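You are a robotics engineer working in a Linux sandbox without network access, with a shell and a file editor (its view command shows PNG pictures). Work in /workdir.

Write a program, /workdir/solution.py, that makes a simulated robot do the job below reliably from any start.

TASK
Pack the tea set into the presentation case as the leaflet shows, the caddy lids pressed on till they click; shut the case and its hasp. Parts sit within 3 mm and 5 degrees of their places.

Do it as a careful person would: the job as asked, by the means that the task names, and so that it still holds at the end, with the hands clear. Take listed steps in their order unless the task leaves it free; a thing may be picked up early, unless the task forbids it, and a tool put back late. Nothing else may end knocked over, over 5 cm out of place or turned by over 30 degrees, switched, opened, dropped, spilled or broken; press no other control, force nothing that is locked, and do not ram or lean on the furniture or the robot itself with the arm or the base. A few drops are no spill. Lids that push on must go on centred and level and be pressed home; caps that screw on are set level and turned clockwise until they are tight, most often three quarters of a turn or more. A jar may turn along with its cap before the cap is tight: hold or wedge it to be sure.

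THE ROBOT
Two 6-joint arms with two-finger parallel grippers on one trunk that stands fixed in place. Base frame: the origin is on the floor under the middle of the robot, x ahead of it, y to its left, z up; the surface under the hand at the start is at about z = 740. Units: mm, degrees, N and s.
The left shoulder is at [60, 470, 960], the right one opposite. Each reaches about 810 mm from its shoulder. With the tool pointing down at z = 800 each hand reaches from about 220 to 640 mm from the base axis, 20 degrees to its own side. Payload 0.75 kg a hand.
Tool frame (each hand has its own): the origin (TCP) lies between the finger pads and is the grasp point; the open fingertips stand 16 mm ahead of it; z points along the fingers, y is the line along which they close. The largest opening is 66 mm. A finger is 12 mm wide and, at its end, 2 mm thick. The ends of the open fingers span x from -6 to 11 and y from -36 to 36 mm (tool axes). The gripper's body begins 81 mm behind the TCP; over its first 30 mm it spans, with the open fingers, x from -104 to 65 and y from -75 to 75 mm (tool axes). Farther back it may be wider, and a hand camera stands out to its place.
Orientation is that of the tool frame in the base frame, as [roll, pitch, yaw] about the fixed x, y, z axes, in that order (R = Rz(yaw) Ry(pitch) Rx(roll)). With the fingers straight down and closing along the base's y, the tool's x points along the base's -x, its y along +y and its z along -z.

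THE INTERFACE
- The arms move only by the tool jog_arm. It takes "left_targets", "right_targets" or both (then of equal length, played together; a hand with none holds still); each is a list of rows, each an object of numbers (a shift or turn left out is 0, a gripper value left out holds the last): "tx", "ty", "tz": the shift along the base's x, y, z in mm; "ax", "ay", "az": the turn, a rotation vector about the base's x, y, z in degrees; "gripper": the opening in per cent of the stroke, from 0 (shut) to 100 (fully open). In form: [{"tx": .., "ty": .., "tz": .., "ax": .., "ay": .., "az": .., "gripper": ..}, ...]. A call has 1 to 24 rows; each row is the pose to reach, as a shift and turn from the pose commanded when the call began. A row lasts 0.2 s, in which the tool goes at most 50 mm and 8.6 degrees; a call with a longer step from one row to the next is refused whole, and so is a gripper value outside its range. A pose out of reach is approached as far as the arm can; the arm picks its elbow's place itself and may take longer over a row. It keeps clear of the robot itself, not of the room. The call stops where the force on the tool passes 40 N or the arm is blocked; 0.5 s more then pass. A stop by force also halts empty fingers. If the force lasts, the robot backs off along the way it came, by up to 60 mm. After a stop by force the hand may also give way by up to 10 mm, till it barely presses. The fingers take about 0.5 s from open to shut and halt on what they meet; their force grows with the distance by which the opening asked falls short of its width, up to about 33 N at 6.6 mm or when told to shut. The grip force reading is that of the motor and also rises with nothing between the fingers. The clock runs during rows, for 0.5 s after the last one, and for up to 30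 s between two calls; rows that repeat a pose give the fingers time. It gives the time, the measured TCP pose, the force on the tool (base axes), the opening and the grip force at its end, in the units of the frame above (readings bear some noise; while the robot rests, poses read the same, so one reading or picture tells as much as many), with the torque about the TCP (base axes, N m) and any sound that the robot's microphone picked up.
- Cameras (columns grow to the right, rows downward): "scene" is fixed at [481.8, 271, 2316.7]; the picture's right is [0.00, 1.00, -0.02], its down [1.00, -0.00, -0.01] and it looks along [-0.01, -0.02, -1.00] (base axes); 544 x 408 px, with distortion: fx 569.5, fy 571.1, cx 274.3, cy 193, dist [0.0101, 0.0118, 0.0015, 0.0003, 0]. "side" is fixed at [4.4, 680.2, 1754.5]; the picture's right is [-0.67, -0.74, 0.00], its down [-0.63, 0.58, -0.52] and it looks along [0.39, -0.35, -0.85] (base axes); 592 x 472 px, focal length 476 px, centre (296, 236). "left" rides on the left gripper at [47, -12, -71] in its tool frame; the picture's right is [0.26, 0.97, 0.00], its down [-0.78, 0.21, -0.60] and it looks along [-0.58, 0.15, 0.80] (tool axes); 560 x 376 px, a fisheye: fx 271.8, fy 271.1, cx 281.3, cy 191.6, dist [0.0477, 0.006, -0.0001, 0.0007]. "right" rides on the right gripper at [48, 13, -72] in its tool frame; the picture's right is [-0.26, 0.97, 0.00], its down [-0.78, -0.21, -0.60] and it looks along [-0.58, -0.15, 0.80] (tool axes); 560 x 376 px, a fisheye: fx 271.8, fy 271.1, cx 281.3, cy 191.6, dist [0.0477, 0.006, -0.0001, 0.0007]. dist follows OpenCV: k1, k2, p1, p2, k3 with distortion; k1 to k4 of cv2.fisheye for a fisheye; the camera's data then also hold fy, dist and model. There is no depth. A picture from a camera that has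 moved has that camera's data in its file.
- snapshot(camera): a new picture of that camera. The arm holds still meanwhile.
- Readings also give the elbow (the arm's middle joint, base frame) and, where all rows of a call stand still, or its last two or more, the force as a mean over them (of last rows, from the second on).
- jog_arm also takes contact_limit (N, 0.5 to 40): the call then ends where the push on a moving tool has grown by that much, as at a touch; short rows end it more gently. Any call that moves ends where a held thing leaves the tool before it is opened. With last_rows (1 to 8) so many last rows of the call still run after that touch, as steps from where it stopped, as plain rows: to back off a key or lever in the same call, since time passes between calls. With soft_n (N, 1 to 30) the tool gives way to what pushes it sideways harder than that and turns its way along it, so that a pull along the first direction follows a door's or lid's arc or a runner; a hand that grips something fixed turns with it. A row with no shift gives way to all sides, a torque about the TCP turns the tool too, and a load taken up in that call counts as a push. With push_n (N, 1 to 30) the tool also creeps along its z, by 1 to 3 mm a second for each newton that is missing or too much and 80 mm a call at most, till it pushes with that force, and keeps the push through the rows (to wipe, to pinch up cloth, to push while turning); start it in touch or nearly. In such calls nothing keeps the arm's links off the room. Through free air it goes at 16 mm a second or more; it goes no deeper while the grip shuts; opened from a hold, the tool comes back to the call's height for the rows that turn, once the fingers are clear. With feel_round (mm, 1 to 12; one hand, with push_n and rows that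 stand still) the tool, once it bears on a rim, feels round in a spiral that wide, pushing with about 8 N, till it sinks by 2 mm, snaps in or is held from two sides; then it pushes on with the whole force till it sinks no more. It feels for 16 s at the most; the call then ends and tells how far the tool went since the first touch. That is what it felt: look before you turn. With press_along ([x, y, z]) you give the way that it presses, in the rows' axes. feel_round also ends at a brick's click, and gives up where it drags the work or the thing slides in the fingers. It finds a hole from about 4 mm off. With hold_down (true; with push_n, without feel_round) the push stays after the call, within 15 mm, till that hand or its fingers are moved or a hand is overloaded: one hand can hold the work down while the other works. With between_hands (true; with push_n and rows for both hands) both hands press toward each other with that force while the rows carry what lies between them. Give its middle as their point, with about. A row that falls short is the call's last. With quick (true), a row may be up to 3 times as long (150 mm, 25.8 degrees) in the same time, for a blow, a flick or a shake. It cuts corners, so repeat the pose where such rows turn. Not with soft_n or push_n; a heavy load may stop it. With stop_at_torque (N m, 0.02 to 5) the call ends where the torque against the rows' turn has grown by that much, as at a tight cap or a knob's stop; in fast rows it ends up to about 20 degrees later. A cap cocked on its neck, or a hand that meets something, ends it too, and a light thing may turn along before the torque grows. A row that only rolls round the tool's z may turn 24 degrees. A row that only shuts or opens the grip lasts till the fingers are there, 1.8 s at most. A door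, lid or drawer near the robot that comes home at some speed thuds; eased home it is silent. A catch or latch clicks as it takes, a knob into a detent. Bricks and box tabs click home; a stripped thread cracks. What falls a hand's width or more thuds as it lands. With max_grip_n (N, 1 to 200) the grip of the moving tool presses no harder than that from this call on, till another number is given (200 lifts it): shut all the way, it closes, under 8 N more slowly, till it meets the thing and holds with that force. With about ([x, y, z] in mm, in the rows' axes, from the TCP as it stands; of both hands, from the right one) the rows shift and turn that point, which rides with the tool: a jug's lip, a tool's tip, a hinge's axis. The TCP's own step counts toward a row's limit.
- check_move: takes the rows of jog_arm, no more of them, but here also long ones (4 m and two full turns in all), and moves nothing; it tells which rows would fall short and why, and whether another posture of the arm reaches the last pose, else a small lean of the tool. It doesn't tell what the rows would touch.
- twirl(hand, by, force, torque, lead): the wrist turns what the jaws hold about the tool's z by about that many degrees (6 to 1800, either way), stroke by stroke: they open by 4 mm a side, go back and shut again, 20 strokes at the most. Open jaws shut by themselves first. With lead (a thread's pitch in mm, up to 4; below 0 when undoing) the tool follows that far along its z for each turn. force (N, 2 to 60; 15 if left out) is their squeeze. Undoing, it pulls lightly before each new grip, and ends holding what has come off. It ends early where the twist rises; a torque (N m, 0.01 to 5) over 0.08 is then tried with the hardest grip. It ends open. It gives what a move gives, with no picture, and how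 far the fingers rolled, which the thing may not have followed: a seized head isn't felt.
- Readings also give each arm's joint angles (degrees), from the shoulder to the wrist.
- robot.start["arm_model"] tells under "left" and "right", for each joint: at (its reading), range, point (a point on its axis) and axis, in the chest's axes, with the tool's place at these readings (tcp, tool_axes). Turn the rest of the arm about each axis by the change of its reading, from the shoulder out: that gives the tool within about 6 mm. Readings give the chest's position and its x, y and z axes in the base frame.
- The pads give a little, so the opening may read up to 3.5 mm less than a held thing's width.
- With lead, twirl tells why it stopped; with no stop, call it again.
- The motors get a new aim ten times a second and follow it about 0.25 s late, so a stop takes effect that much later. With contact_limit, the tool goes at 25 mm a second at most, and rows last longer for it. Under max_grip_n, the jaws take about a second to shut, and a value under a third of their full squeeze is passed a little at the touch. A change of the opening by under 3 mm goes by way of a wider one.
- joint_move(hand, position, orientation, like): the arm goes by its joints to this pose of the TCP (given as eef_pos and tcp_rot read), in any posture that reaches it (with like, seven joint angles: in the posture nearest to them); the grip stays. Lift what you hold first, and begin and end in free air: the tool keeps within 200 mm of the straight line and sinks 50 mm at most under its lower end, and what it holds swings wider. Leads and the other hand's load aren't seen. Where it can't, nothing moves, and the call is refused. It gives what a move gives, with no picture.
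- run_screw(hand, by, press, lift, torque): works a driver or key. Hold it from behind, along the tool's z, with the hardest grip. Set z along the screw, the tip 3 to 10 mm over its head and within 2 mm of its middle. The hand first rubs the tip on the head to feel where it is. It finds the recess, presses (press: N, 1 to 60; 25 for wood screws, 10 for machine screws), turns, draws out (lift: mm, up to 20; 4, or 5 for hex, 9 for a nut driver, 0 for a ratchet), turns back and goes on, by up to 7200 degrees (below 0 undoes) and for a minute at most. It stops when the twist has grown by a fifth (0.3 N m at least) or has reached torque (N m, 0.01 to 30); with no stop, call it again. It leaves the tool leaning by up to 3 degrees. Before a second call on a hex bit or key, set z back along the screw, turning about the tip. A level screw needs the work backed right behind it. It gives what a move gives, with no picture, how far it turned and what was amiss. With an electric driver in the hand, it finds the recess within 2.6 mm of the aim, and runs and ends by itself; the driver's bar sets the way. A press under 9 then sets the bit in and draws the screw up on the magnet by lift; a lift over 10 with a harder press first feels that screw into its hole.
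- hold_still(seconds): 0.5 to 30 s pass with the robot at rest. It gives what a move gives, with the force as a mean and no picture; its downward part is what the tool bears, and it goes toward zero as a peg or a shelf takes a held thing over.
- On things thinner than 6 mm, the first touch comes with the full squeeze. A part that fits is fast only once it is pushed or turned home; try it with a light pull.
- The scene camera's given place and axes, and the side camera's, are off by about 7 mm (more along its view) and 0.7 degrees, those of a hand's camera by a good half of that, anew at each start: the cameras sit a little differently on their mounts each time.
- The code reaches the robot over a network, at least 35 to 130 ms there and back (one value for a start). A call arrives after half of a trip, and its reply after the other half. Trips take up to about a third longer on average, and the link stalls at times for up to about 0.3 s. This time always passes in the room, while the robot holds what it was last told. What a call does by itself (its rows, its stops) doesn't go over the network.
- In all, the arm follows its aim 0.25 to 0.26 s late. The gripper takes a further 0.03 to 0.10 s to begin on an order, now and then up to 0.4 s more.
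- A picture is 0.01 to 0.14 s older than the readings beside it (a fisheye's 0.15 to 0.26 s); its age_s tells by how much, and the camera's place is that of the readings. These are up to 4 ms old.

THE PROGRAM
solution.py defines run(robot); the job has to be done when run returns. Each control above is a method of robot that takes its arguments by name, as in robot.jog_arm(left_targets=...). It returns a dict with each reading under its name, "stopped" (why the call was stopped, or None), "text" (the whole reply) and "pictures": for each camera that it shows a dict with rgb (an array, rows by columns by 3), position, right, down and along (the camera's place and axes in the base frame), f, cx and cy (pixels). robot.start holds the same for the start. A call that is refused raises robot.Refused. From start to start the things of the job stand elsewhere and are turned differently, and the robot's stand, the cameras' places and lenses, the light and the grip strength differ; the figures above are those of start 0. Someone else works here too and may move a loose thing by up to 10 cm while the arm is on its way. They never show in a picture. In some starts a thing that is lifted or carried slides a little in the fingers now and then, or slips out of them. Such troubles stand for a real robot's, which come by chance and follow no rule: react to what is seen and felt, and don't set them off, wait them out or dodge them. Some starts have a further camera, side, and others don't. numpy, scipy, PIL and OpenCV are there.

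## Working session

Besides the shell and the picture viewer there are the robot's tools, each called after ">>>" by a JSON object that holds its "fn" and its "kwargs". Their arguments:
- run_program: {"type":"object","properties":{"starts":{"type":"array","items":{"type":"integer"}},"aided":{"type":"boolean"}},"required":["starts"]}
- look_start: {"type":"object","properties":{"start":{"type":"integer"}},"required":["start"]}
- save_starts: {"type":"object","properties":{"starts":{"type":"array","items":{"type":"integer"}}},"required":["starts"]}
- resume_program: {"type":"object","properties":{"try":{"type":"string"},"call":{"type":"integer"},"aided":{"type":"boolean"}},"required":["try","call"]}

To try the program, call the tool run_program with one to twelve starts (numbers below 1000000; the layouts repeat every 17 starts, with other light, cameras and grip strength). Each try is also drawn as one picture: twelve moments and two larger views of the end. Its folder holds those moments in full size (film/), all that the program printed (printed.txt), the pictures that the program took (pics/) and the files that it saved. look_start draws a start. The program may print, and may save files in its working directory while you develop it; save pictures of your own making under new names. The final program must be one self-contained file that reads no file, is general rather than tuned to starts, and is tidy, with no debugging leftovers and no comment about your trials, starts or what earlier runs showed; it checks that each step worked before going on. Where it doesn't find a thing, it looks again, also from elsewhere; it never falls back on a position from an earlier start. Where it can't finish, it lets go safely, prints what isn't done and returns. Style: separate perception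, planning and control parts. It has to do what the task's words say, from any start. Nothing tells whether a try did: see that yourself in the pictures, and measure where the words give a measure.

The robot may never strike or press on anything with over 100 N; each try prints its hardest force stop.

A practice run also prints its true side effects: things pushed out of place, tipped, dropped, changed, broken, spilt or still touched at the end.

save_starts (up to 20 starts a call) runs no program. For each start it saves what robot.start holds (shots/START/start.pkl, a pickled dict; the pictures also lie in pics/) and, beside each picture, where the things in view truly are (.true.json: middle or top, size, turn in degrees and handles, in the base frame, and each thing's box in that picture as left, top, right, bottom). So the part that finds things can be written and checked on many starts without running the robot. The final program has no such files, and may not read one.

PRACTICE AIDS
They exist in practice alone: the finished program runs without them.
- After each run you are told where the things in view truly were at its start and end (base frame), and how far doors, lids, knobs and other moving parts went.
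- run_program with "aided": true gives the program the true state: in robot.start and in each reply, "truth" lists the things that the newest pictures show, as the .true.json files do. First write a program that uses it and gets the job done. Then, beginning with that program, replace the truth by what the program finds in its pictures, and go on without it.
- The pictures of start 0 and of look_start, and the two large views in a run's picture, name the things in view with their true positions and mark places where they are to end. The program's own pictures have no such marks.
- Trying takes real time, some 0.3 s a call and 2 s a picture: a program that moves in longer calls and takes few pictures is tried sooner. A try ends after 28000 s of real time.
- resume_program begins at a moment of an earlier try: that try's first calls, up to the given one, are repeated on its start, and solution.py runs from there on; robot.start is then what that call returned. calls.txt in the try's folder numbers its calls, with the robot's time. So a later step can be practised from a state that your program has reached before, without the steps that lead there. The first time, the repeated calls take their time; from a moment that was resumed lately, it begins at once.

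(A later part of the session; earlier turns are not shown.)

```bash
cd /workdir && ls && wc -l src/*.py && cat src/a_base.py src/b_arm.py
```

```text
__pycache__
build
dev.py
ed.py
exp
fpall
mont.py
pics
py
runs
shots
sol.py
solution.py
src
start0
v
   168 src/a_base.py
    89 src/b_arm.py
    65 src/c_colour.py
   209 src/d_edges.py
   154 src/e_shapes.py
   207 src/e_turned.py
   106 src/f_layout.py
   159 src/g_calibration.py
    69 src/h_eyes.py
   196 src/i_world.py
   119 src/j_eyes.py
   232 src/j_find.py
    72 src/j_track.py
   120 src/k_plan.py
   256 src/l_grasp.py
   122 src/l_haul.py
    37 src/l_places.py
    48 src/l_shut.py
   157 src/m_control.py
   140 src/n_rig.py
   198 src/o_handle.py
    64 src/p_job.py
  2987 total
import math
import time

import cv2
import numpy as np
from scipy.optimize import linear_sum_assignment
from scipy.spatial.transform import Rotation

cv2.setNumThreads(1)

# ======================================================================
# Geometry: poses are 4x4 matrices in mm; angles are degrees
# ======================================================================

UP = np.array([0.0, 0.0, 1.0])


def vec(*values):
    return np.array(values, float)


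def unit(v):
    return v / (np.linalg.norm(v, axis=-1, keepdims=True) + 1e-12)


def norm(v):
    return float(np.linalg.norm(v))


def wrap(angle):
    return (angle + 180.0) % 360.0 - 180.0


def heading(v):
    return math.degrees(math.atan2(v[1], v[0]))


def bearing(angle):
    return vec(math.cos(math.radians(angle)), math.sin(math.radians(angle)), 0.0)


def angle_between(a, b):
    return math.degrees(math.atan2(norm(np.cross(a, b)), float(np.dot(a, b))))


def turn(rotvec):
    """Rotation matrix of a rotation vector in degrees."""
    return cv2.Rodrigues(np.radians(np.asarray(rotvec, float)))[0]


def turn_of(R):
    return Rotation.from_matrix(R).as_rotvec(degrees=True)


def turn_z(angle):
    return turn([0.0, 0.0, angle])


def turn_onto(a, b):
    """The least rotation that takes direction a to direction b."""
    axis = np.cross(a, b)
    if norm(axis) < 1e-9:
        return np.eye(3) if np.dot(a, b) > 0 else turn(180 * unit(np.cross(a, a[[1, 2, 0]] + [0.1, 0, 0])))
    return turn(unit(axis) * angle_between(a, b))


def pose(p=(0.0, 0.0, 0.0), R=None):
    T = np.eye(4)
    T[:3, 3] = p
    if R is not None:
        T[:3, :3] = R
    return T


def inverse(T):
    return pose(-T[:3, :3].T @ T[:3, 3], T[:3, :3].T)


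def apply(T, points):
    return np.asarray(points, float) @ T[:3, :3].T + T[:3, 3]


def shifted(T, shift):
    return pose(T[:3, 3] + shift, T[:3, :3])


def turned_about(T, point, R):
    return pose(point + R @ (T[:3, 3] - point), R @ T[:3, :3])


def difference(goal, T):
    """Shift and rotation vector, in the base's axes, that take T to goal."""
    return np.r_[goal[:3, 3] - T[:3, 3], turn_of(goal[:3, :3] @ T[:3, :3].T)]


def moved(T, step):
    return pose(T[:3, 3] + step[:3], turn(step[3:]) @ T[:3, :3])


def tool_axes(azimuth, lean=0.0, roll=0.0):
    """Tool pointing down, its fingers leaning toward the azimuth, then rolled about its own z."""
    return turn_z(azimuth) @ turn([0.0, -lean, 0.0]) @ np.diag([-1.0, 1.0, -1.0]) @ turn_z(roll)


# ======================================================================
# Cameras
# ======================================================================

class Lens:
    """Maps between pixels and directions in a camera's own axes."""

    def __init__(self, picture):
        self.f = vec(picture['f'], picture.get('fy', picture['f']))
        self.c = vec(picture['cx'], picture['cy']) - 0.5
        self.fisheye = picture.get('model') == 'fisheye'
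        self.k = np.r_[picture.get('dist', np.zeros(5)), np.zeros(5)][:5]
        self.height, self.width = picture['rgb'].shape[:2]

    def _bend(self, theta):
        t = theta * theta
        k = self.k
        return 1 + t * (k[0] + t * (k[1] + t * (k[2] + t * k[3])))

    def _distort(self, x, y):
        k1, k2, p1, p2, k3 = self.k
        r = np.minimum(x * x + y * y, 4.0)
        g = 1 + r * (k1 + r * (k2 + r * k3))
        return (x * g + 2 * p1 * x * y + p2 * (r + 2 * x * x),
                y * g + p1 * (r + 2 * y * y) + 2 * p2 * x * y)

    def project(self, P):
        x, y, z = P[..., 0], P[..., 1], P[..., 2]
        if self.fisheye:
            r = np.hypot(x, y) + 1e-9
            theta = np.arctan2(r, z)
            s = theta * self._bend(theta) / r
            u, v = x * s, y * s
        else:
            z = np.maximum(z, 1.0)
            u, v = self._distort(x / z, y / z)
        return np.stack([u, v], -1) * self.f + self.c

    def rays(self, pixels):
        q = (np.asarray(pixels, float) - self.c) / self.f
        u, v = q[..., 0], q[..., 1]
        if self.fisheye:
            r = np.hypot(u, v) + 1e-9
            theta = r
            for _ in range(12):
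                theta = r / self._bend(theta)
            s = np.sin(theta) / r
            return np.stack([u * s, v * s, np.cos(theta)], -1)
        x, y = u, v
        for _ in range(8):
            a, b = self._distort(x, y)
            x, y = x + u - a, y + v - b
        return unit(np.stack([x, y, np.ones_like(x)], -1))


def camera_pose(picture):
    axes = np.array([picture['right'], picture['down'], picture['along']], float).T
    return pose(picture['position'], Rotation.from_matrix(axes).as_matrix())


def read_pose(reading, side):
    R = Rotation.from_euler('xyz', reading[side + '_tcp_rot'], degrees=True).as_matrix()
    return pose(reading[side + '_eef_pos'], R)

# ======================================================================
# The arm's geometry
# ======================================================================

SIDES = ('left', 'right')
REAL_JOINTS = [0, 1, 3, 4, 5, 6]


def spin(axis, angles):
    """Rotation matrices about the y (1) or z (2) axis for an array of angles."""
    c, s = np.cos(np.radians(angles)), np.sin(np.radians(angles))
    R = np.zeros(np.shape(angles) + (3, 3))
    i, j = (axis + 1) % 3, (axis + 2) % 3
    R[..., axis, axis] = 1.0
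    R[..., i, i], R[..., i, j], R[..., j, i], R[..., j, j] = c, -s, s, c
    return R


class Linkage:
    """Kinematics of one arm. Its angles are waist, shoulder, elbow, forearm roll, wrist pitch and tool roll."""

    def __init__(self, start, side):
        model = start['arm_model'][side]
        point, at = np.array(model['point'], float), np.array(model['at'], float)
        self.side = side
        self.shoulder = point[1] + np.round(np.array(start['chest position'], float) / 5) * 5
        upper = point[3] - point[1]
        self.upper = norm(upper)
        self.bend = angle_between(upper, UP) * np.sign(upper[0]) - at[1]
        self.fore = norm(point[5] - point[3])
        self.hand = norm(np.array(model['tcp']) - point[5])
        mirror = np.sign(model['axis'][0][2])
        self.signs = vec(mirror, 1, 1, mirror, 1, mirror)
        self.limits = np.sort(np.array(model['range'], float)[REAL_JOINTS] * self.signs[:, None], 1)

    def angles(self, reading):
        return np.array(reading[self.side + '_joint angles'], float)[REAL_JOINTS] * self.signs

    def frames(self, a):
        """Elbow, wrist, the forearm's axes and the tool's pose."""
        waist = spin(2, a[..., 0])
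        elbow = self.shoulder + (waist @ spin(1, a[..., 1] + self.bend))[..., 2] * self.upper
        fore = waist @ spin(1, a[..., 1] + a[..., 2]) @ spin(2, a[..., 3])
        wrist = elbow + fore[..., 2] * self.fore
        T = np.zeros(a.shape[:-1] + (4, 4))
        T[..., :3, :3] = fore @ spin(1, a[..., 4]) @ spin(2, a[..., 5])
        T[..., :3, 3] = wrist + T[..., :3, 2] * self.hand
        T[..., 3, 3] = 1.0
        return elbow, wrist, fore, T

    def tool(self, a):
        return self.frames(a)[3]

    def loads(self, a):
        """How gravity loads each joint, in units of what it bears with its link level."""
        elbow, _, fore, T = self.frames(a)
        across = spin(2, a[..., 0])[..., 1]
        hand = np.cross(T[..., :3, 2], -UP)
        forearm = np.cross(fore[..., 2], -UP) + 0.4 * hand
        upper = np.cross(unit(elbow - self.shoulder), -UP) + 0.7 * forearm
        moments = [0 * hand, upper * across, forearm * across, hand * fore[..., 2], hand * fore[..., 1], 0 * hand]
        return np.stack(moments, -1).sum(-2)

    def solve(self, T):
        """Angles for the poses, and how many millimetres of reach or degrees of travel each leaves to spare."""
        d = T[..., :3, 3] - T[..., :3, 2] * self.hand - self.shoulder
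        out, span = np.hypot(d[..., 0], d[..., 1]), np.linalg.norm(d, axis=-1)
        u, f = self.upper, self.fore
        lift = np.degrees(np.arccos(np.clip((u * u + span ** 2 - f * f) / (2 * u * span), -1, 1)))
        fold = np.degrees(np.arccos(np.clip((span ** 2 - u * u - f * f) / (2 * u * f), -1, 1)))
        waist = np.degrees(np.arctan2(d[..., 1], d[..., 0]))
        shoulder = np.degrees(np.arctan2(out, d[..., 2])) - lift - self.bend
        elbow = fold + self.bend
        W = np.swapaxes(spin(2, waist) @ spin(1, shoulder + elbow), -1, -2) @ T[..., :3, :3]
        a = np.stack([waist, shoulder, elbow,
                      np.degrees(np.arctan2(W[..., 1, 2], W[..., 0, 2])),
                      np.degrees(np.arccos(np.clip(W[..., 2, 2], -1, 1))),
                      np.degrees(np.arctan2(W[..., 2, 1], -W[..., 2, 0]))], -1)
        travel = np.minimum(a - self.limits[:, 0], self.limits[:, 1] - a)
        spare = np.minimum.reduce([u + f - span, 1.5 * travel.min(-1), a[..., 4] - 6.0,
                                   110.0 - np.abs(a[..., 3])])
        return a, spare

    def azimuth(self, point):
        return heading(point - self.shoulder)

    def distance(self, point):
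        return norm((point - self.shoulder)[:2])
```

```bash
cd /workdir && cat src/m_control.py src/n_rig.py
```

```text
# ======================================================================
# Control: moving a soft arm accurately
# ======================================================================

ROW_KEYS = ('tx', 'ty', 'tz', 'ax', 'ay', 'az')
CREEP = (10.0, 4.0)


class Drive:
    """A Kalman filter on how an arm trails its command: by gravity, by a dead band against its motion, and by a drift.

    The commanded pose itself is never read, so a shift of it and a turn about its own axes are estimated too.
    """
    OFFSET, SAG, BAND, DRIFT = (slice(i, i + 6) for i in range(0, 24, 6))
    NOISE, WANDER = vec(0.12, 0.1, 0.12, 0.14, 0.15, 0.2), vec(0.05, 0.14, 0.12, 0.1, 0.1, 0.08)

    def __init__(self, linkage, angles):
        self.linkage = linkage
        self.x = np.r_[np.zeros(6), 0, -0.8, -0.55, -0.4, -0.2, 0, 0.11, 0.68, 0.43, 0.09, 0.12, 0.18, np.zeros(6)]
        self.P = np.diag(np.r_[np.zeros(6), 0, 0.12, 0.15, 0.6, 0.5, 0, 0.03, 0.08, 0.06, 0.04, 0.04, 0.05, self.WANDER] ** 2)
        self.command = None
        self.restart(angles)

    def restart(self, angles):
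        """Guesses the command afresh from where the arm rests."""
        self.command = self.linkage.tool(angles + self.lag(angles, 0.0))
        self.P[self.OFFSET], self.P[:, self.OFFSET] = 0.0, 0.0
        self.P[self.OFFSET, self.OFFSET] = np.diag(vec(3.0, 3.0, 4.0, 0.8, 0.8, 0.4) ** 2)

    def terms(self, angles, lead):
        """The factors of the sags, the dead bands and the drifts in the joints' lags; lead is from -1 to 1."""
        loads = self.linkage.loads(angles)
        return loads, lead * (1 + vec(0, 0.8, 0.3, 0, 0, 0) * (np.abs(loads) - 1)), np.ones_like(loads)

    def lag(self, angles, lead):
        return sum(term * self.x[block] for term, block in zip(self.terms(angles, lead), (self.SAG, self.BAND, self.DRIFT)))

    def wander(self, travel):
        keep = 0.97 * math.exp(-travel / 40.0)
        self.x[self.DRIFT] *= keep
        self.P[self.DRIFT] *= keep
        self.P[:, self.DRIFT] *= keep
        self.P[self.DRIFT, self.DRIFT] += np.diag(self.WANDER ** 2 * (1 - keep ** 2))

    def _offset(self, step):
        return pose(self.command[:3, 3] + step[:3], self.command[:3, :3] @ turn(step[3:]))

    def learn(self, angles, lead, slid):
        """Takes in where the joints that slid came to rest."""
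        aims = self.linkage.solve(np.array([self._offset(step) for step in np.vstack([np.zeros(6), 0.01 * np.eye(6)])]))[0]
        H = np.hstack([(aims[0] - aims[1:]).T / 0.01] + [np.diag(term) for term in self.terms(angles, lead)])[slid]
        surprise = (aims[0] - angles - self.lag(angles, lead))[slid]
        S = H @ self.P @ H.T + np.diag(self.NOISE[slid] ** 2)
        S *= max(1.0, surprise @ np.linalg.solve(S, surprise) / 20.0)
        gain = self.P @ H.T @ np.linalg.inv(S)
        self.x += gain @ surprise
        self.P -= gain @ H @ self.P
        self.command = self._offset(self.x[self.OFFSET])
        self.x[self.OFFSET] = 0.0


class Arm:
    """Takes a tool to true poses."""

    def __init__(self, robot, side, calibration):
        self.robot, self.side, self.calibration = robot, side, calibration
        self.linkage = calibration.linkages[side]
        self.load, self.hold = None, None
        self.take(robot.start)
        self.drive = Drive(self.linkage, self.angles)

    def take(self, reading):
        self.angles = self.linkage.solve(read_pose(reading, self.side))[0]
        self.gap = reading[self.side + '_finger_gap']
        self.force = np.array(reading[self.side + '_force'], float)
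        self.calibration.travel(self.side, self.angles)
        self.carry(self.load, self.hold)

    def carry(self, part, hold):
        """From now on the part, if any, rides with the tool, at the pose hold in its frame."""
        self.load, self.hold = part, hold
        if part:
            part.T = self.pose @ hold

    def balls(self, gap=0.0):
        """The hand, with the fingers at least so wide, and its load, as balls in the tool's frame."""
        balls = hand_balls(max(self.gap, gap))
        if self.load:
            points = apply(self.hold, np.vstack(self.load.shape.hulls))
            balls = np.vstack([balls, np.c_[points, np.zeros(len(points))]])
        return balls

    @property
    def pose(self):
        return self.calibration.tool(self.side, self.angles)

    def send(self, commands, **options):
        """Plays commanded poses; gap sets the fingers' opening (mm) from the first row on."""
        gap = options.pop('gap', None)
        extra = {} if gap is None else {'gripper': float(np.clip(100.0 * gap / FULL_GAP, 0.0, 100.0))}
        commands = [T for a, b in zip([self.drive.command] + commands, commands) for T in between(a, b, 48.0, 8.3)]
        for first in range(0, len(commands), 24):
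            chunk, begin = commands[first:first + 24], self.angles
            rows = [dict(zip(ROW_KEYS, difference(T, self.drive.command).tolist()), **extra) for T in chunk]
            reply = self.robot.jog_arm(**{self.side + '_targets': rows}, **options)
            self.take(reply)
            self.drive.command = chunk[-1]
            self.drive.wander(norm(self.angles - begin))
            if reply['stopped'] or 'push_n' in options:
                self.drive.restart(self.angles)
                break
        if self.load and gap is None and self.gap < self.load.shape.width - 7.0:
            raise Lost(self.load, 'has slipped out of the fingers')
        return reply

    def follow(self, path, pace=(36.0, 7.0), free=True, rest=1, **options):
        """Moves through true poses. Only a free move, which touches nothing, tells how the joints trail."""
        path = [T for a, b in zip([self.pose] + list(path), path) for T in between(a, b, *pace)]
        goals = self.calibration.angles_for(self.side, np.array(path))[0]
        begin, leads = self.angles, [np.zeros(6)]
        for step in np.diff(np.vstack([begin, goals]), axis=0):
            leads.append(np.clip(leads[-1] + 14.0 * step, -1.0, 1.0))
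        aims = np.clip(goals + self.drive.lag(goals, np.array(leads[1:])), *(self.linkage.limits + [0.2, -0.2]).T)
        commands = list(self.linkage.tool(aims))
        reply = self.send(commands + commands[-1:] * rest, **options)
        slid = (np.abs(leads[-1]) > 0.95) & (np.abs(self.angles - begin) > 0.06)
        if free and not reply['stopped'] and slid.any():
            self.drive.learn(self.angles, leads[-1], slid)
        return reply

    def miss(self, T, point=(0.0, 0.0, 0.0)):
        """How far a point of the tool is from where it is with the tool at T."""
        return apply(self.pose, point) - apply(T, point)

    def settle(self, T, tolerance, point=(0.0, 0.0, 0.0), tries=4):
        """Corrects the pose till the point is within the tolerance, or twice that in height."""
        for _ in range(tries):
            if norm(self.miss(T, point) * vec(1, 1, 0.5)) < tolerance:
                break
            self.follow([T], rest=2)
        return norm(self.miss(T, point) * vec(1, 1, 0.5))

    def reach_in(self, goal, clear):
        """Comes along the tool's axis to a pose, slowly over the last stretch; tells whether it got there."""
        near = backed_off(goal, clear)
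        self.follow([near], rest=2)
        self.settle(near, 1.5)
        self.follow([goal], CREEP, rest=2)
        say('   reached', self.miss(goal))  #DEV
        return norm(self.miss(goal)) < 7.0 and self.settle(goal, 1.6, tries=2) < 3.5

    def back_off(self, distance=HOVER):
        self.follow([backed_off(self.pose, min(20.0, distance)), backed_off(self.pose, distance)], (20.0, 6.0), rest=2)

    def set_gap(self, gap, **options):
        return self.send([self.drive.command], gap=gap, **options)


class Rig:
    """Both arms, with their cameras, in the world."""

    def __init__(self, robot):
        self.robot = robot
        self.calibration = Calibration(robot.start, {side: Linkage(robot.start, side) for side in SIDES})
        self.world = World(self.calibration)
        self.eyes = Eyes(robot, self.world)
        self.arms = [Arm(robot, side, self.calibration) for side in SIDES]

    def other(self, arm):
        return self.arms[arm is self.arms[0]]

    def parking_pose(self, arm):
        y = self.world.middle[1]
        point = vec(330.0, max(y + 380.0, 430.0) if arm.side == 'left' else max(y - 480.0, -470.0), 960.0)
        return pose(point, tool_axes(arm.linkage.azimuth(point)))

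    def parked_hand(self, arm):
        return block(*HAND_BOUNDS, self.parking_pose(arm))

    def solids_for(self, arm, but=()):
        """All that the arm has to keep clear of, the other hand as it is parked included."""
        return self.world.solids(but) + [self.parked_hand(self.other(arm))]

    def is_parked(self, arm):
        return norm(arm.miss(self.parking_pose(arm))) < 30.0

    def park(self, arm):
        if not self.is_parked(arm):
            idle = block(*HAND_BOUNDS, self.other(arm).pose)
            self._go(arm, self.parking_pose(arm), self.world.solids([arm.load]) + [idle], None if arm.load else FULL_GAP)

    def travel(self, arm, goal, gap=None):
        """Takes the hand and its load to a pose, after the other one has made way."""
        self.park(self.other(arm))
        self._go(arm, goal, self.solids_for(arm, [arm.load]), gap)

    def _go(self, arm, goal, solids, gap):
        for margin in (20.0, 12.0, 5.0):
            route = plan_route(arm.linkage, arm.pose, goal, arm.balls(gap or 0.0), solids, margin)
            if route is not None:
                stopped = arm.follow(route, rest=2, gap=gap)['stopped']
                if stopped or arm.settle(goal, 12.0, tries=1) > 15.0:
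                    raise Trouble('the %s arm was held up on its way' % arm.side)
                return
        raise Trouble('the %s arm finds no free way' % arm.side)

    def get_bearings(self):
        """Moves the hands aside and finds the case and the boards; gives the view from above."""
        if not self.world.board_names and not self.world.survey_from_above(self.eyes.overhead(self.robot.start['pictures']['scene'])):
            raise Trouble('the case or a board is not in sight')
        for arm in self.arms:
            self.park(arm)
        return self.eyes.find_landmarks()

    def take_stock(self):
        """Looks for the parts whose places are not known, and takes closer looks at whatever is in doubt."""
        world = self.world
        world.unknown = []
        views = self.survey(self.busy_points(self.get_bearings()))
        visited = []
        for rounds_left in (3, 2, 1, 0):
            found, doubtful = find_parts(world, views, world.middle[:2] + (-230, -600), world.middle[:2] + (330, 580))
            fresh = [spot for spot in doubtful if all(norm(spot - other) > 25.0 for other in visited)]
            unsure = [part for part in found if rounds_left and any(norm((part.middle - spot)[:2]) < 35.0 for spot in fresh)]
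            world.parts += [part for part in found if part not in unsure]
            say('  stock', [(p.shape.name, round(p.merit, 2), p.middle.round(), round(p.tilt)) for p in found if p.merit < 0.7 or len(found) < 4], 'unsure', len(unsure), 'spots', len(fresh), 'missing', [s.name for s in world.missing()])  #DEV
            world.unknown = [spot for spot in doubtful if world.missing()
                             and all(norm((part.middle - spot)[:2]) > 35.0 for part in world.parts)]
            if not world.missing() or not fresh or not rounds_left:
                return
            for spot in fresh[:len(world.missing()) + 1]:
                visited.append(spot)
                views += self.close_looks(spot)

    def close_looks(self, spot):
        """Up to two close views of a spot, from different sides."""
        options = []
        for arm in self.arms:
            poses = close_viewpoints(arm.linkage, spot + 10.0 * UP)
            eyes = (poses @ self.calibration.mount(arm.side))[:, :3, 3]
            good = arm_room(arm.linkage, poses, hand_balls(FULL_GAP), self.solids_for(arm)) > 14.0
            good &= ~self.world.behind_case(eyes, spot[None], 10.0)[:, 0]
            options += [(arm, T, unit(eye - spot)) for T, eye in zip(poses[good], eyes[good])]
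        views = []
        while options and len(views) < 2:
            arm, T, sight = max(options, key=lambda option: option[2][2] - 0.1 * self.is_parked(option[0]))
            options = [option for option in options if angle_between(option[2], sight) > 28.0]
            self.travel(arm, T, FULL_GAP)
            views.append(self.eyes.look(arm))
        return views

    def survey(self, points, most=16):
        """Takes views till each point has been shown well twice; gives the views."""
        options = []
        for arm in self.arms:
            poses = viewpoints(arm.linkage)
            poses = poses[arm_room(arm.linkage, poses, hand_balls(FULL_GAP), self.solids_for(arm)) > 25.0]
            cameras = poses @ self.calibration.mount(arm.side)
            qualities = [sight_quality(self.world, self.eyes.blank[arm.side], cameras[i:i + 100], points)
                         for i in range(0, len(poses), 100)]
            options += [(arm, T, quality) for T, quality in zip(poses, np.concatenate(qualities))]
        qualities = np.array([option[2] for option in options])
        places = np.array([option[1][:3, 3] for option in options])
        chosen, need, enough = [], np.full(len(points), 2.0), max(0.03 * len(points), 1.5)
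        while len(chosen) < most:
            gains = np.minimum(qualities, need) @ np.minimum(need, 1.5)
            if gains.max() < enough:
                break
            best = gains.argmax()
            chosen.append(options[best][:2])
            need = np.maximum(need - qualities[best], 0.0)
            nearby = np.linalg.norm(places - places[best], axis=1) < 90.0
            qualities[nearby] *= np.where(qualities[best] > 0.2, 0.2, 1.0)
        views = []
        for arm in sorted(self.arms, key=self.is_parked):
            poses = [T for owner, T in chosen if owner is arm]
            while poses:
                nearest = np.argmin([norm((arm.linkage.solve(T)[0] - arm.angles) * vec(2, 2, 2, 1, 1, 0.5)) for T in poses])
                self.travel(arm, poses.pop(nearest), FULL_GAP)
                views.append(self.eyes.look(arm))
        for view in views:
            self.eyes.relocate(view)
        return views

    def busy_points(self, view):
        """Points of the work area in which an overhead view shows neither bare ground nor a known part."""
        chart, world = Chart(view, TABLE_Z + 15.0), self.world
        known = np.zeros_like(view.hidden)
        for hull in world.covers():
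            paint_hull(known, view, hull)
        busy = ~among(chart.labels, (TABLE, BOARD)) & (sample(grown(known, 2), view.project(chart.points)) == 0)
        busy = cv2.dilate(cv2.morphologyEx(np.uint8(busy), cv2.MORPH_OPEN, np.ones((3, 3))), np.ones((5, 5)))
        points = chart.points[::5, ::5][busy[::5, ::5] > 0]
        points = points[world.in_work_area(points) & ~world.over_case(points, 15.0)]
        in_case = apply(world.case, [(x, y, INSERT_TOP) for x in range(-140, 141, 35) for y in range(-80, 81, 40)])
        return np.vstack([points, in_case]) if world.parts else points
```

```bash
cd /workdir && cat src/o_handle.py src/p_job.py src/l_shut.py
```

```text
# ======================================================================
# Control: taking parts and setting them down
# ======================================================================

GRIP_FORCE = 20.0
SEEN = 0.45


class Handler:
    """Carries parts, one leg at a time."""

    def __init__(self, rig):
        self.rig, self.world, self.eyes = rig, rig.world, rig.eyes

    def carry(self, part, leg):
        if self.take(part, leg):
            self.put(leg.arm, leg.target)

    def take(self, part, leg):
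        """Picks the part up, unless a close look shows that the grasp has to be planned anew."""
        arm, shape = leg.arm, part.shape
        self.rig.travel(arm, backed_off(part.T @ leg.grasp, HOVER), opening(shape, OPEN_PLAY))
        view = self.eyes.look(arm)
        seen = see_again(self.world, view, part)
        dev_view('hover', view, seen, part)  #DEV
        if seen.merit < SEEN:
            raise Lost(part, 'is not where it was')
        if shape.round:
            seen.T = pose(seen.T[:3, 3], turn_onto(part.T[:3, 2], seen.T[:3, 2]) @ part.T[:3, :3])
        change, part.T = difference(seen.T, part.T), seen.T
        if norm(change[:3]) > 7.0 or norm(change[3:]) > 9.0:
            return False
        ahead = apply(inverse(leg.grasp), shape.body)
        if not arm.reach_in(part.T @ leg.grasp, min(21.0 - ahead[np.abs(ahead[:, 0]) < 16.0, 2].min(), HOVER)):
            raise Lost(part, 'cannot be reached as it was seen')
        arm.set_gap(0.0, max_grip_n=GRIP_FORCE)
        say('   grip', arm.miss(part.T @ leg.grasp), 'gap', arm.gap, 'width', shape.width)  #DEV
        if not shape.width - 6.0 < arm.gap < shape.width + 3.0:
            raise Lost(part, 'is not between the fingers')
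        hold = inverse(arm.pose) @ part.T
        hold[1, 3] -= apply(hold, UP * shape.grip[0])[1]
        sunk = max(float(self.world.ground(part.middle)) - part.T[2, 3], 0.0) if part.tilt < 35 else 0.0
        arm.carry(part, hold)
        arm.follow([shifted(arm.pose, UP * (24.0 + sunk))], CREEP, free=False)
        return True

    def put(self, arm, target):
        """Sets the arm's load down at the target; tells the world where it has come to rest."""
        part = arm.load
        for attempt in range(4):
            seat = self.line_up(arm, target, attempt)
            if self.lower(arm, seat, target):
                break
            self.world.calibration.loosen('case', (2.0, 2.0, 0.7))
            arm.follow([shifted(seat, UP * (target.entry + 10.0))], CREEP, free=False)
        else:
            raise Trouble('the %s does not go into its place' % part.shape.name)
        if part.shape in (RED_LID, GREEN_LID) and target.place:
            self.press_home(arm)
        self.let_go(arm, target, seat @ arm.hold)

    def aim(self, arm, target):
        """The tool's pose with the load on the target, as a function that follows what further looks reveal."""
        part, world = arm.load, self.world
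        target = world.target_at(target.place) if target.place else target
        risks, poses = LegPlanner(self.rig, part).place_risks(arm, target, inverse(arm.hold)[None])
        say('   put risk %.2f' % risks.min())  #DEV
        if not np.isfinite(risks.min()):
            raise Trouble('the %s cannot be set down as it is held' % part.shape.name)
        rest = poses[risks.argmin(), 0] @ arm.hold
        in_case = inverse(world.case) @ rest
        return lambda: (world.case @ in_case if target.place else rest) @ inverse(arm.hold)

    def line_up(self, arm, target, attempt):
        """Brings the load just over the target; gives the tool's pose with the load seated."""
        part, seat = arm.load, self.aim(arm, target)
        if not attempt:
            self.rig.travel(arm, shifted(seat(), UP * (target.entry + 20.0)))
        for looks in range(5):
            before, hold = seat(), arm.hold
            view = self.eyes.look(arm)
            dev_view('held', view, part, Part(part.shape, arm.pose @ hold))  #DEV
            if target.place and 'case' in view.astray:
                raise Trouble('the case is not where it was')
            change = difference(seat(), before)
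            if norm(change[3:]) > 7.0:
                seat = self.aim(arm, target)
                self.rig.travel(arm, shifted(seat(), UP * (target.entry + 20.0)))
            elif not target.place or (looks or attempt) and norm(change[:3]) < 2.5:
                break
            else:
                arm.follow([shifted(seat(), UP * (target.entry + 8.0))], CREEP, rest=2)
        above, foot = shifted(seat(), UP * (target.entry + 3.0)), arm.hold[:3, 3]
        if attempt > 1:
            above = shifted(above, 1.2 * bearing(137.0 * attempt))
        arm.follow([above], CREEP, rest=2)
        arm.settle(above, 0.7 if target.place else 2.5, foot, 5)
        say('   above', arm.miss(above, foot))  #DEV
        return shifted(above, -UP * (target.entry + 3.0))

    def lower(self, arm, seat, target):
        """Lowers the load to its seat; tells whether it has passed the rim."""
        foot = arm.hold[:3, 3]
        if target.place:
            arm.follow([shifted(seat, UP * max(target.entry - 6.5, -1.0))], (4.0, 4.0), free=False, rest=2)
            say('   lowered', arm.miss(seat, foot), 'entry', target.entry)  #DEV
            if arm.miss(seat, foot)[2] > target.entry - 2.8:
                return False
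        for depth in (1.0, 3.0):
            if arm.miss(seat, foot)[2] > 0.5 * depth:
                arm.follow([shifted(seat, -UP * depth)], CREEP, free=False, rest=2)
                say('   seated', arm.miss(seat, foot))  #DEV
        return True

    def press_home(self, arm):
        before = arm.pose  #DEV
        for force in (12.0, 20.0, 28.0):
            reply = arm.send([arm.drive.command] * 12, push_n=force, press_along=[0.0, 0.0, -1.0], soft_n=2.0)
            say('   pressed', force, arm.miss(before), reply['text'][-900:])  #DEV
            if 'click' in reply['text']:
                break
        self.world.calibration.loosen('case', (3.0, 3.0, 1.0))

    def let_go(self, arm, target, T):
        """Opens the fingers, backs off, and sees how the part has come to rest; T is where it should be."""
        part, place, world = arm.load, target.place, self.world
        arm.set_gap(opening(part.shape, RELEASE_PLAY))
        arm.carry(None, None)
        part.T, part.place = T if place else world.dropped(part.shape, T), place
        arm.back_off()
        if place:
            world.calibration.loosen('case', (0.7, 0.7, 0.25))
        view = self.eyes.look(arm)
        seen = see_packed(world, view, part, place) if place else see_again(world, view, part)
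        dev_view('left', view, seen, part)  #DEV
        if seen.merit < SEEN:
            part.place = None
            raise Lost(part, 'is not seen where it was set down')
        part.T = seen.T
        if place:
            world.judge(part)


class Hauler:
    """Slides the case round to face the robot."""

    def __init__(self, rig):
        self.rig, self.world, self.handler = rig, rig.world, Handler(rig)

    def is_done(self):
        return is_handy(self.world) and not stranded(self.rig, self.world.case)

    def step(self):
        """Moves a part out of the case's way, or the case away from such a part, or else pulls the case along its way."""
        way, blockers = way_round(self.world)
        blockers += [part for part in stranded(self.rig, self.world.case if is_handy(self.world) else way[-1])
                     if part not in blockers]
        say(' way', [(*T[:2, 3].round().tolist(), round(heading(T[:3, 0]))) for T in way[::4]], [p.shape.name for p in blockers])  #DEV

        def keep_out(points, radius):
            return np.min([case_clearance(way, points + UP * height).min(0) for height in (10.0, 55.0)], 0) < radius + 26.0

        if blockers:
            legs = {part: LegPlanner(self.rig, part).fetch(keep_out) for part in blockers}
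            part = min(blockers, key=lambda part: legs[part].risk if legs[part] else np.inf)
            way = way_aside(self.world, part)
            if legs[part] and (legs[part].risk < RISKY or len(way) < 2):
                return self.handler.carry(part, legs[part])
        self.pull(way)

    def pull(self, way):
        haul, world = plan_haul(self.rig, way), self.world
        arm = haul.arm
        say(' haul', arm.side, haul.width, haul.grasp[:2, 3], 'lean %.0f' % lean_of(haul.grasp), len(haul.way), '%.2f' % haul.merit)  #DEV
        self.rig.travel(arm, backed_off(world.case @ haul.grasp, HOVER), haul.width + OPEN_PLAY)
        if 'case' in self.rig.eyes.look(arm).astray or not arm.reach_in(world.case @ haul.grasp, 20.0):
            raise Trouble('the case is not where it was')
        arm.set_gap(0.0, max_grip_n=200.0)
        say('   grip', arm.miss(world.case @ haul.grasp), 'gap', arm.gap)  #DEV
        if abs(arm.gap - haul.width) > 6.0:
            raise Trouble('the case is not between the fingers')
        grasp, before = inverse(world.case) @ arm.pose, world.landmarks()
        goal = haul.way[-1] @ grasp
        arm.follow(haul.way @ grasp, (12.0, 3.0), free=False, rest=2)
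        say('   pulled', difference(arm.pose, goal), arm.gap)  #DEV
        lag = np.clip(difference(goal, arm.pose) * vec(1, 1, 0, 0, 0, 1), -12.0, 12.0)
        arm.follow([moved(goal, 1.6 * lag)], (6.0, 2.0), free=False, rest=2)
        say('   pulled', difference(arm.pose, goal), arm.gap)  #DEV
        arm.follow([arm.pose], free=False)
        world.calibration.set_landmark('case', arm.pose @ inverse(grasp))
        world.follow(before)
        case = world.case  #DEV
        arm.set_gap(haul.width + OPEN_PLAY)
        arm.back_off()
        self.rig.get_bearings()
        say('   case', world.case[:2, 3], heading(world.case[:3, 0]), 'slip', difference(world.case, case))  #DEV


# ======================================================================
# The job
# ======================================================================

class Job:
    """Does the steps in their order, and recovers from what goes wrong in them."""

    def __init__(self, robot):
        self.rig = Rig(robot)
        self.world, self.handler = self.rig.world, Handler(self.rig)

    def work(self):
        world = self.world
        self.insist('finding the parts', lambda: world.parts, self.rig.take_stock)
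        hauler = Hauler(self.rig)
        self.insist('turning the case toward the robot', lambda: any(part.place for part in world.parts) or hauler.is_done(), hauler.step, 16)
        for place in PLACES:
            self.insist('packing the ' + place.name, lambda: world.packed(place), lambda: self.fill(place), 12)

    def insist(self, what, is_done, step, tries=4):
        for _ in range(tries):
            if is_done():
                return
            checkpoint(self, what)  #DEV
            try:
                step()
            except Trouble as trouble:
                print('%s: %s' % (what, trouble))
                say('!! trouble:', trouble)  #DEV
                self.recover(trouble)
        if not is_done():
            raise Trouble(what)

    def recover(self, trouble):
        """Frees the hands, and looks again at whatever may have moved."""
        rig = self.rig
        for arm in rig.arms:
            if isinstance(trouble, Lost) and arm.load is trouble.part:
                arm.carry(None, None)
            if not rig.is_parked(arm):
                if not arm.load:
                    arm.set_gap(min(arm.gap + 8.0, FULL_GAP))
                if arm.pose[2, 3] < TABLE_Z + 130.0:
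                    arm.follow([shifted(arm.pose, 40.0 * UP) if arm.load else backed_off(arm.pose, 50.0)], CREEP, free=False)
        if isinstance(trouble, Lost):
            self.world.parts.remove(trouble.part)
            rig.take_stock()
            return
        rig.get_bearings()
        for arm in rig.arms:
            if arm.load:
                self.handler.put(arm, LegPlanner(rig, arm.load).way_down(arm))

    def fill(self, place):
        """Carries a part one leg toward the place."""
        target = self.world.target_at(place)
        parts = [part for part in self.world.parts if part.shape is place.shape and not part.place]
        if not parts:
            return self.rig.take_stock()
        part, leg = plan_leg(self.rig, parts, target)
        say(' leg', place.name, leg.arm.side, 'risk %.2f' % leg.risk, 'lean %.0f' % lean_of(part.T @ leg.grasp), 'tilt %.0f' % part.tilt, 'final' if leg.target.place else leg.target.T[:3, 3])  #DEV
        self.handler.carry(part, leg)


# ======================================================================
# Planning: leading the lid home by its hasp, and pushing the hasp down. Poses are in the case's frame.
# ======================================================================

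HASP_PINCH, HASP_PUSH = HASP_HINGE - vec(0.0, 26.0, 0.0), HASP_HINGE - vec(0.0, 33.0, -2.0)


def lid_sweep(lid_angle, first_lean, last_lean, skew):
    """The tool's poses while it pinches the hasp's edges and leads the lid down, slowly at the end."""
    angles = np.r_[np.arange(lid_angle, 10.0, -3.5), np.arange(min(lid_angle, 10.0), -0.1, -1.0)]
    return np.array([pose(apply(lid_pose(angle), HASP_PINCH),
                          tool_axes(90.0 + skew * share ** 2, last_lean + share * (first_lean - last_lean)))
                     for angle, share in zip(angles, angles / LID_OPEN)]) @ pose(-vec(PAD_X, 0.0, 7.0))


def hasp_sweep(lean, skew):
    """The tool's poses while its shut fingertips push the hasp round, from well above it."""
    return np.array([pose(apply(hasp_pose(0.0, angle), HASP_PUSH), tool_axes(90.0 + skew, lean))
                     for angle in range(-25, 91, 5)]) @ pose(-vec(1.0, 0.0, 16.0))


def plan_sweep(rig, sweeps, gap):
    """The arm and the sweep, of some with their costs, that leave it the most reach and room."""
    world, plans = rig.world, []
    for arm in rig.arms:
        solids = world.furniture() + world.part_solids([part for part in world.parts if part.place]) + [
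            world.grounds()[0], rig.parked_hand(rig.other(arm))]
        for sweep, cost in sweeps:
            poses = world.case @ np.vstack([[sweep[0] @ pose(-35.0 * UP)], sweep])
            angles, spare = arm.linkage.solve(poses)
            if spare.min() > 1.0 and np.abs(np.diff(angles, axis=0)).max() < 25.0:
                room = arm_room(arm.linkage, poses, hand_balls(gap), solids).min()
                plans += [(min(spare.min(), 20.0) + min(room, 12.0) - cost, arm, sweep)] * bool(room > 3.0)
    if not plans:
        raise Trouble('it is out of reach')
    return max(plans, key=lambda plan: plan[0])[1:]


def plan_lid(rig):
    return plan_sweep(rig, [(lid_sweep(rig.world.lid_angle, first, last, skew), 0.7 * abs(skew) + 0.1 * abs(last - 40))
                            for first in range(50, 101, 10) for last in (30, 40, 50) for skew in range(-24, 25, 8)], 45.0)


def plan_hasp(rig):
    return plan_sweep(rig, [(hasp_sweep(lean, skew), 0.4 * abs(skew) + 0.3 * abs(lean - 42))
                            for lean in (34, 42, 50) for skew in range(-24, 25, 8)], 0.0)
```

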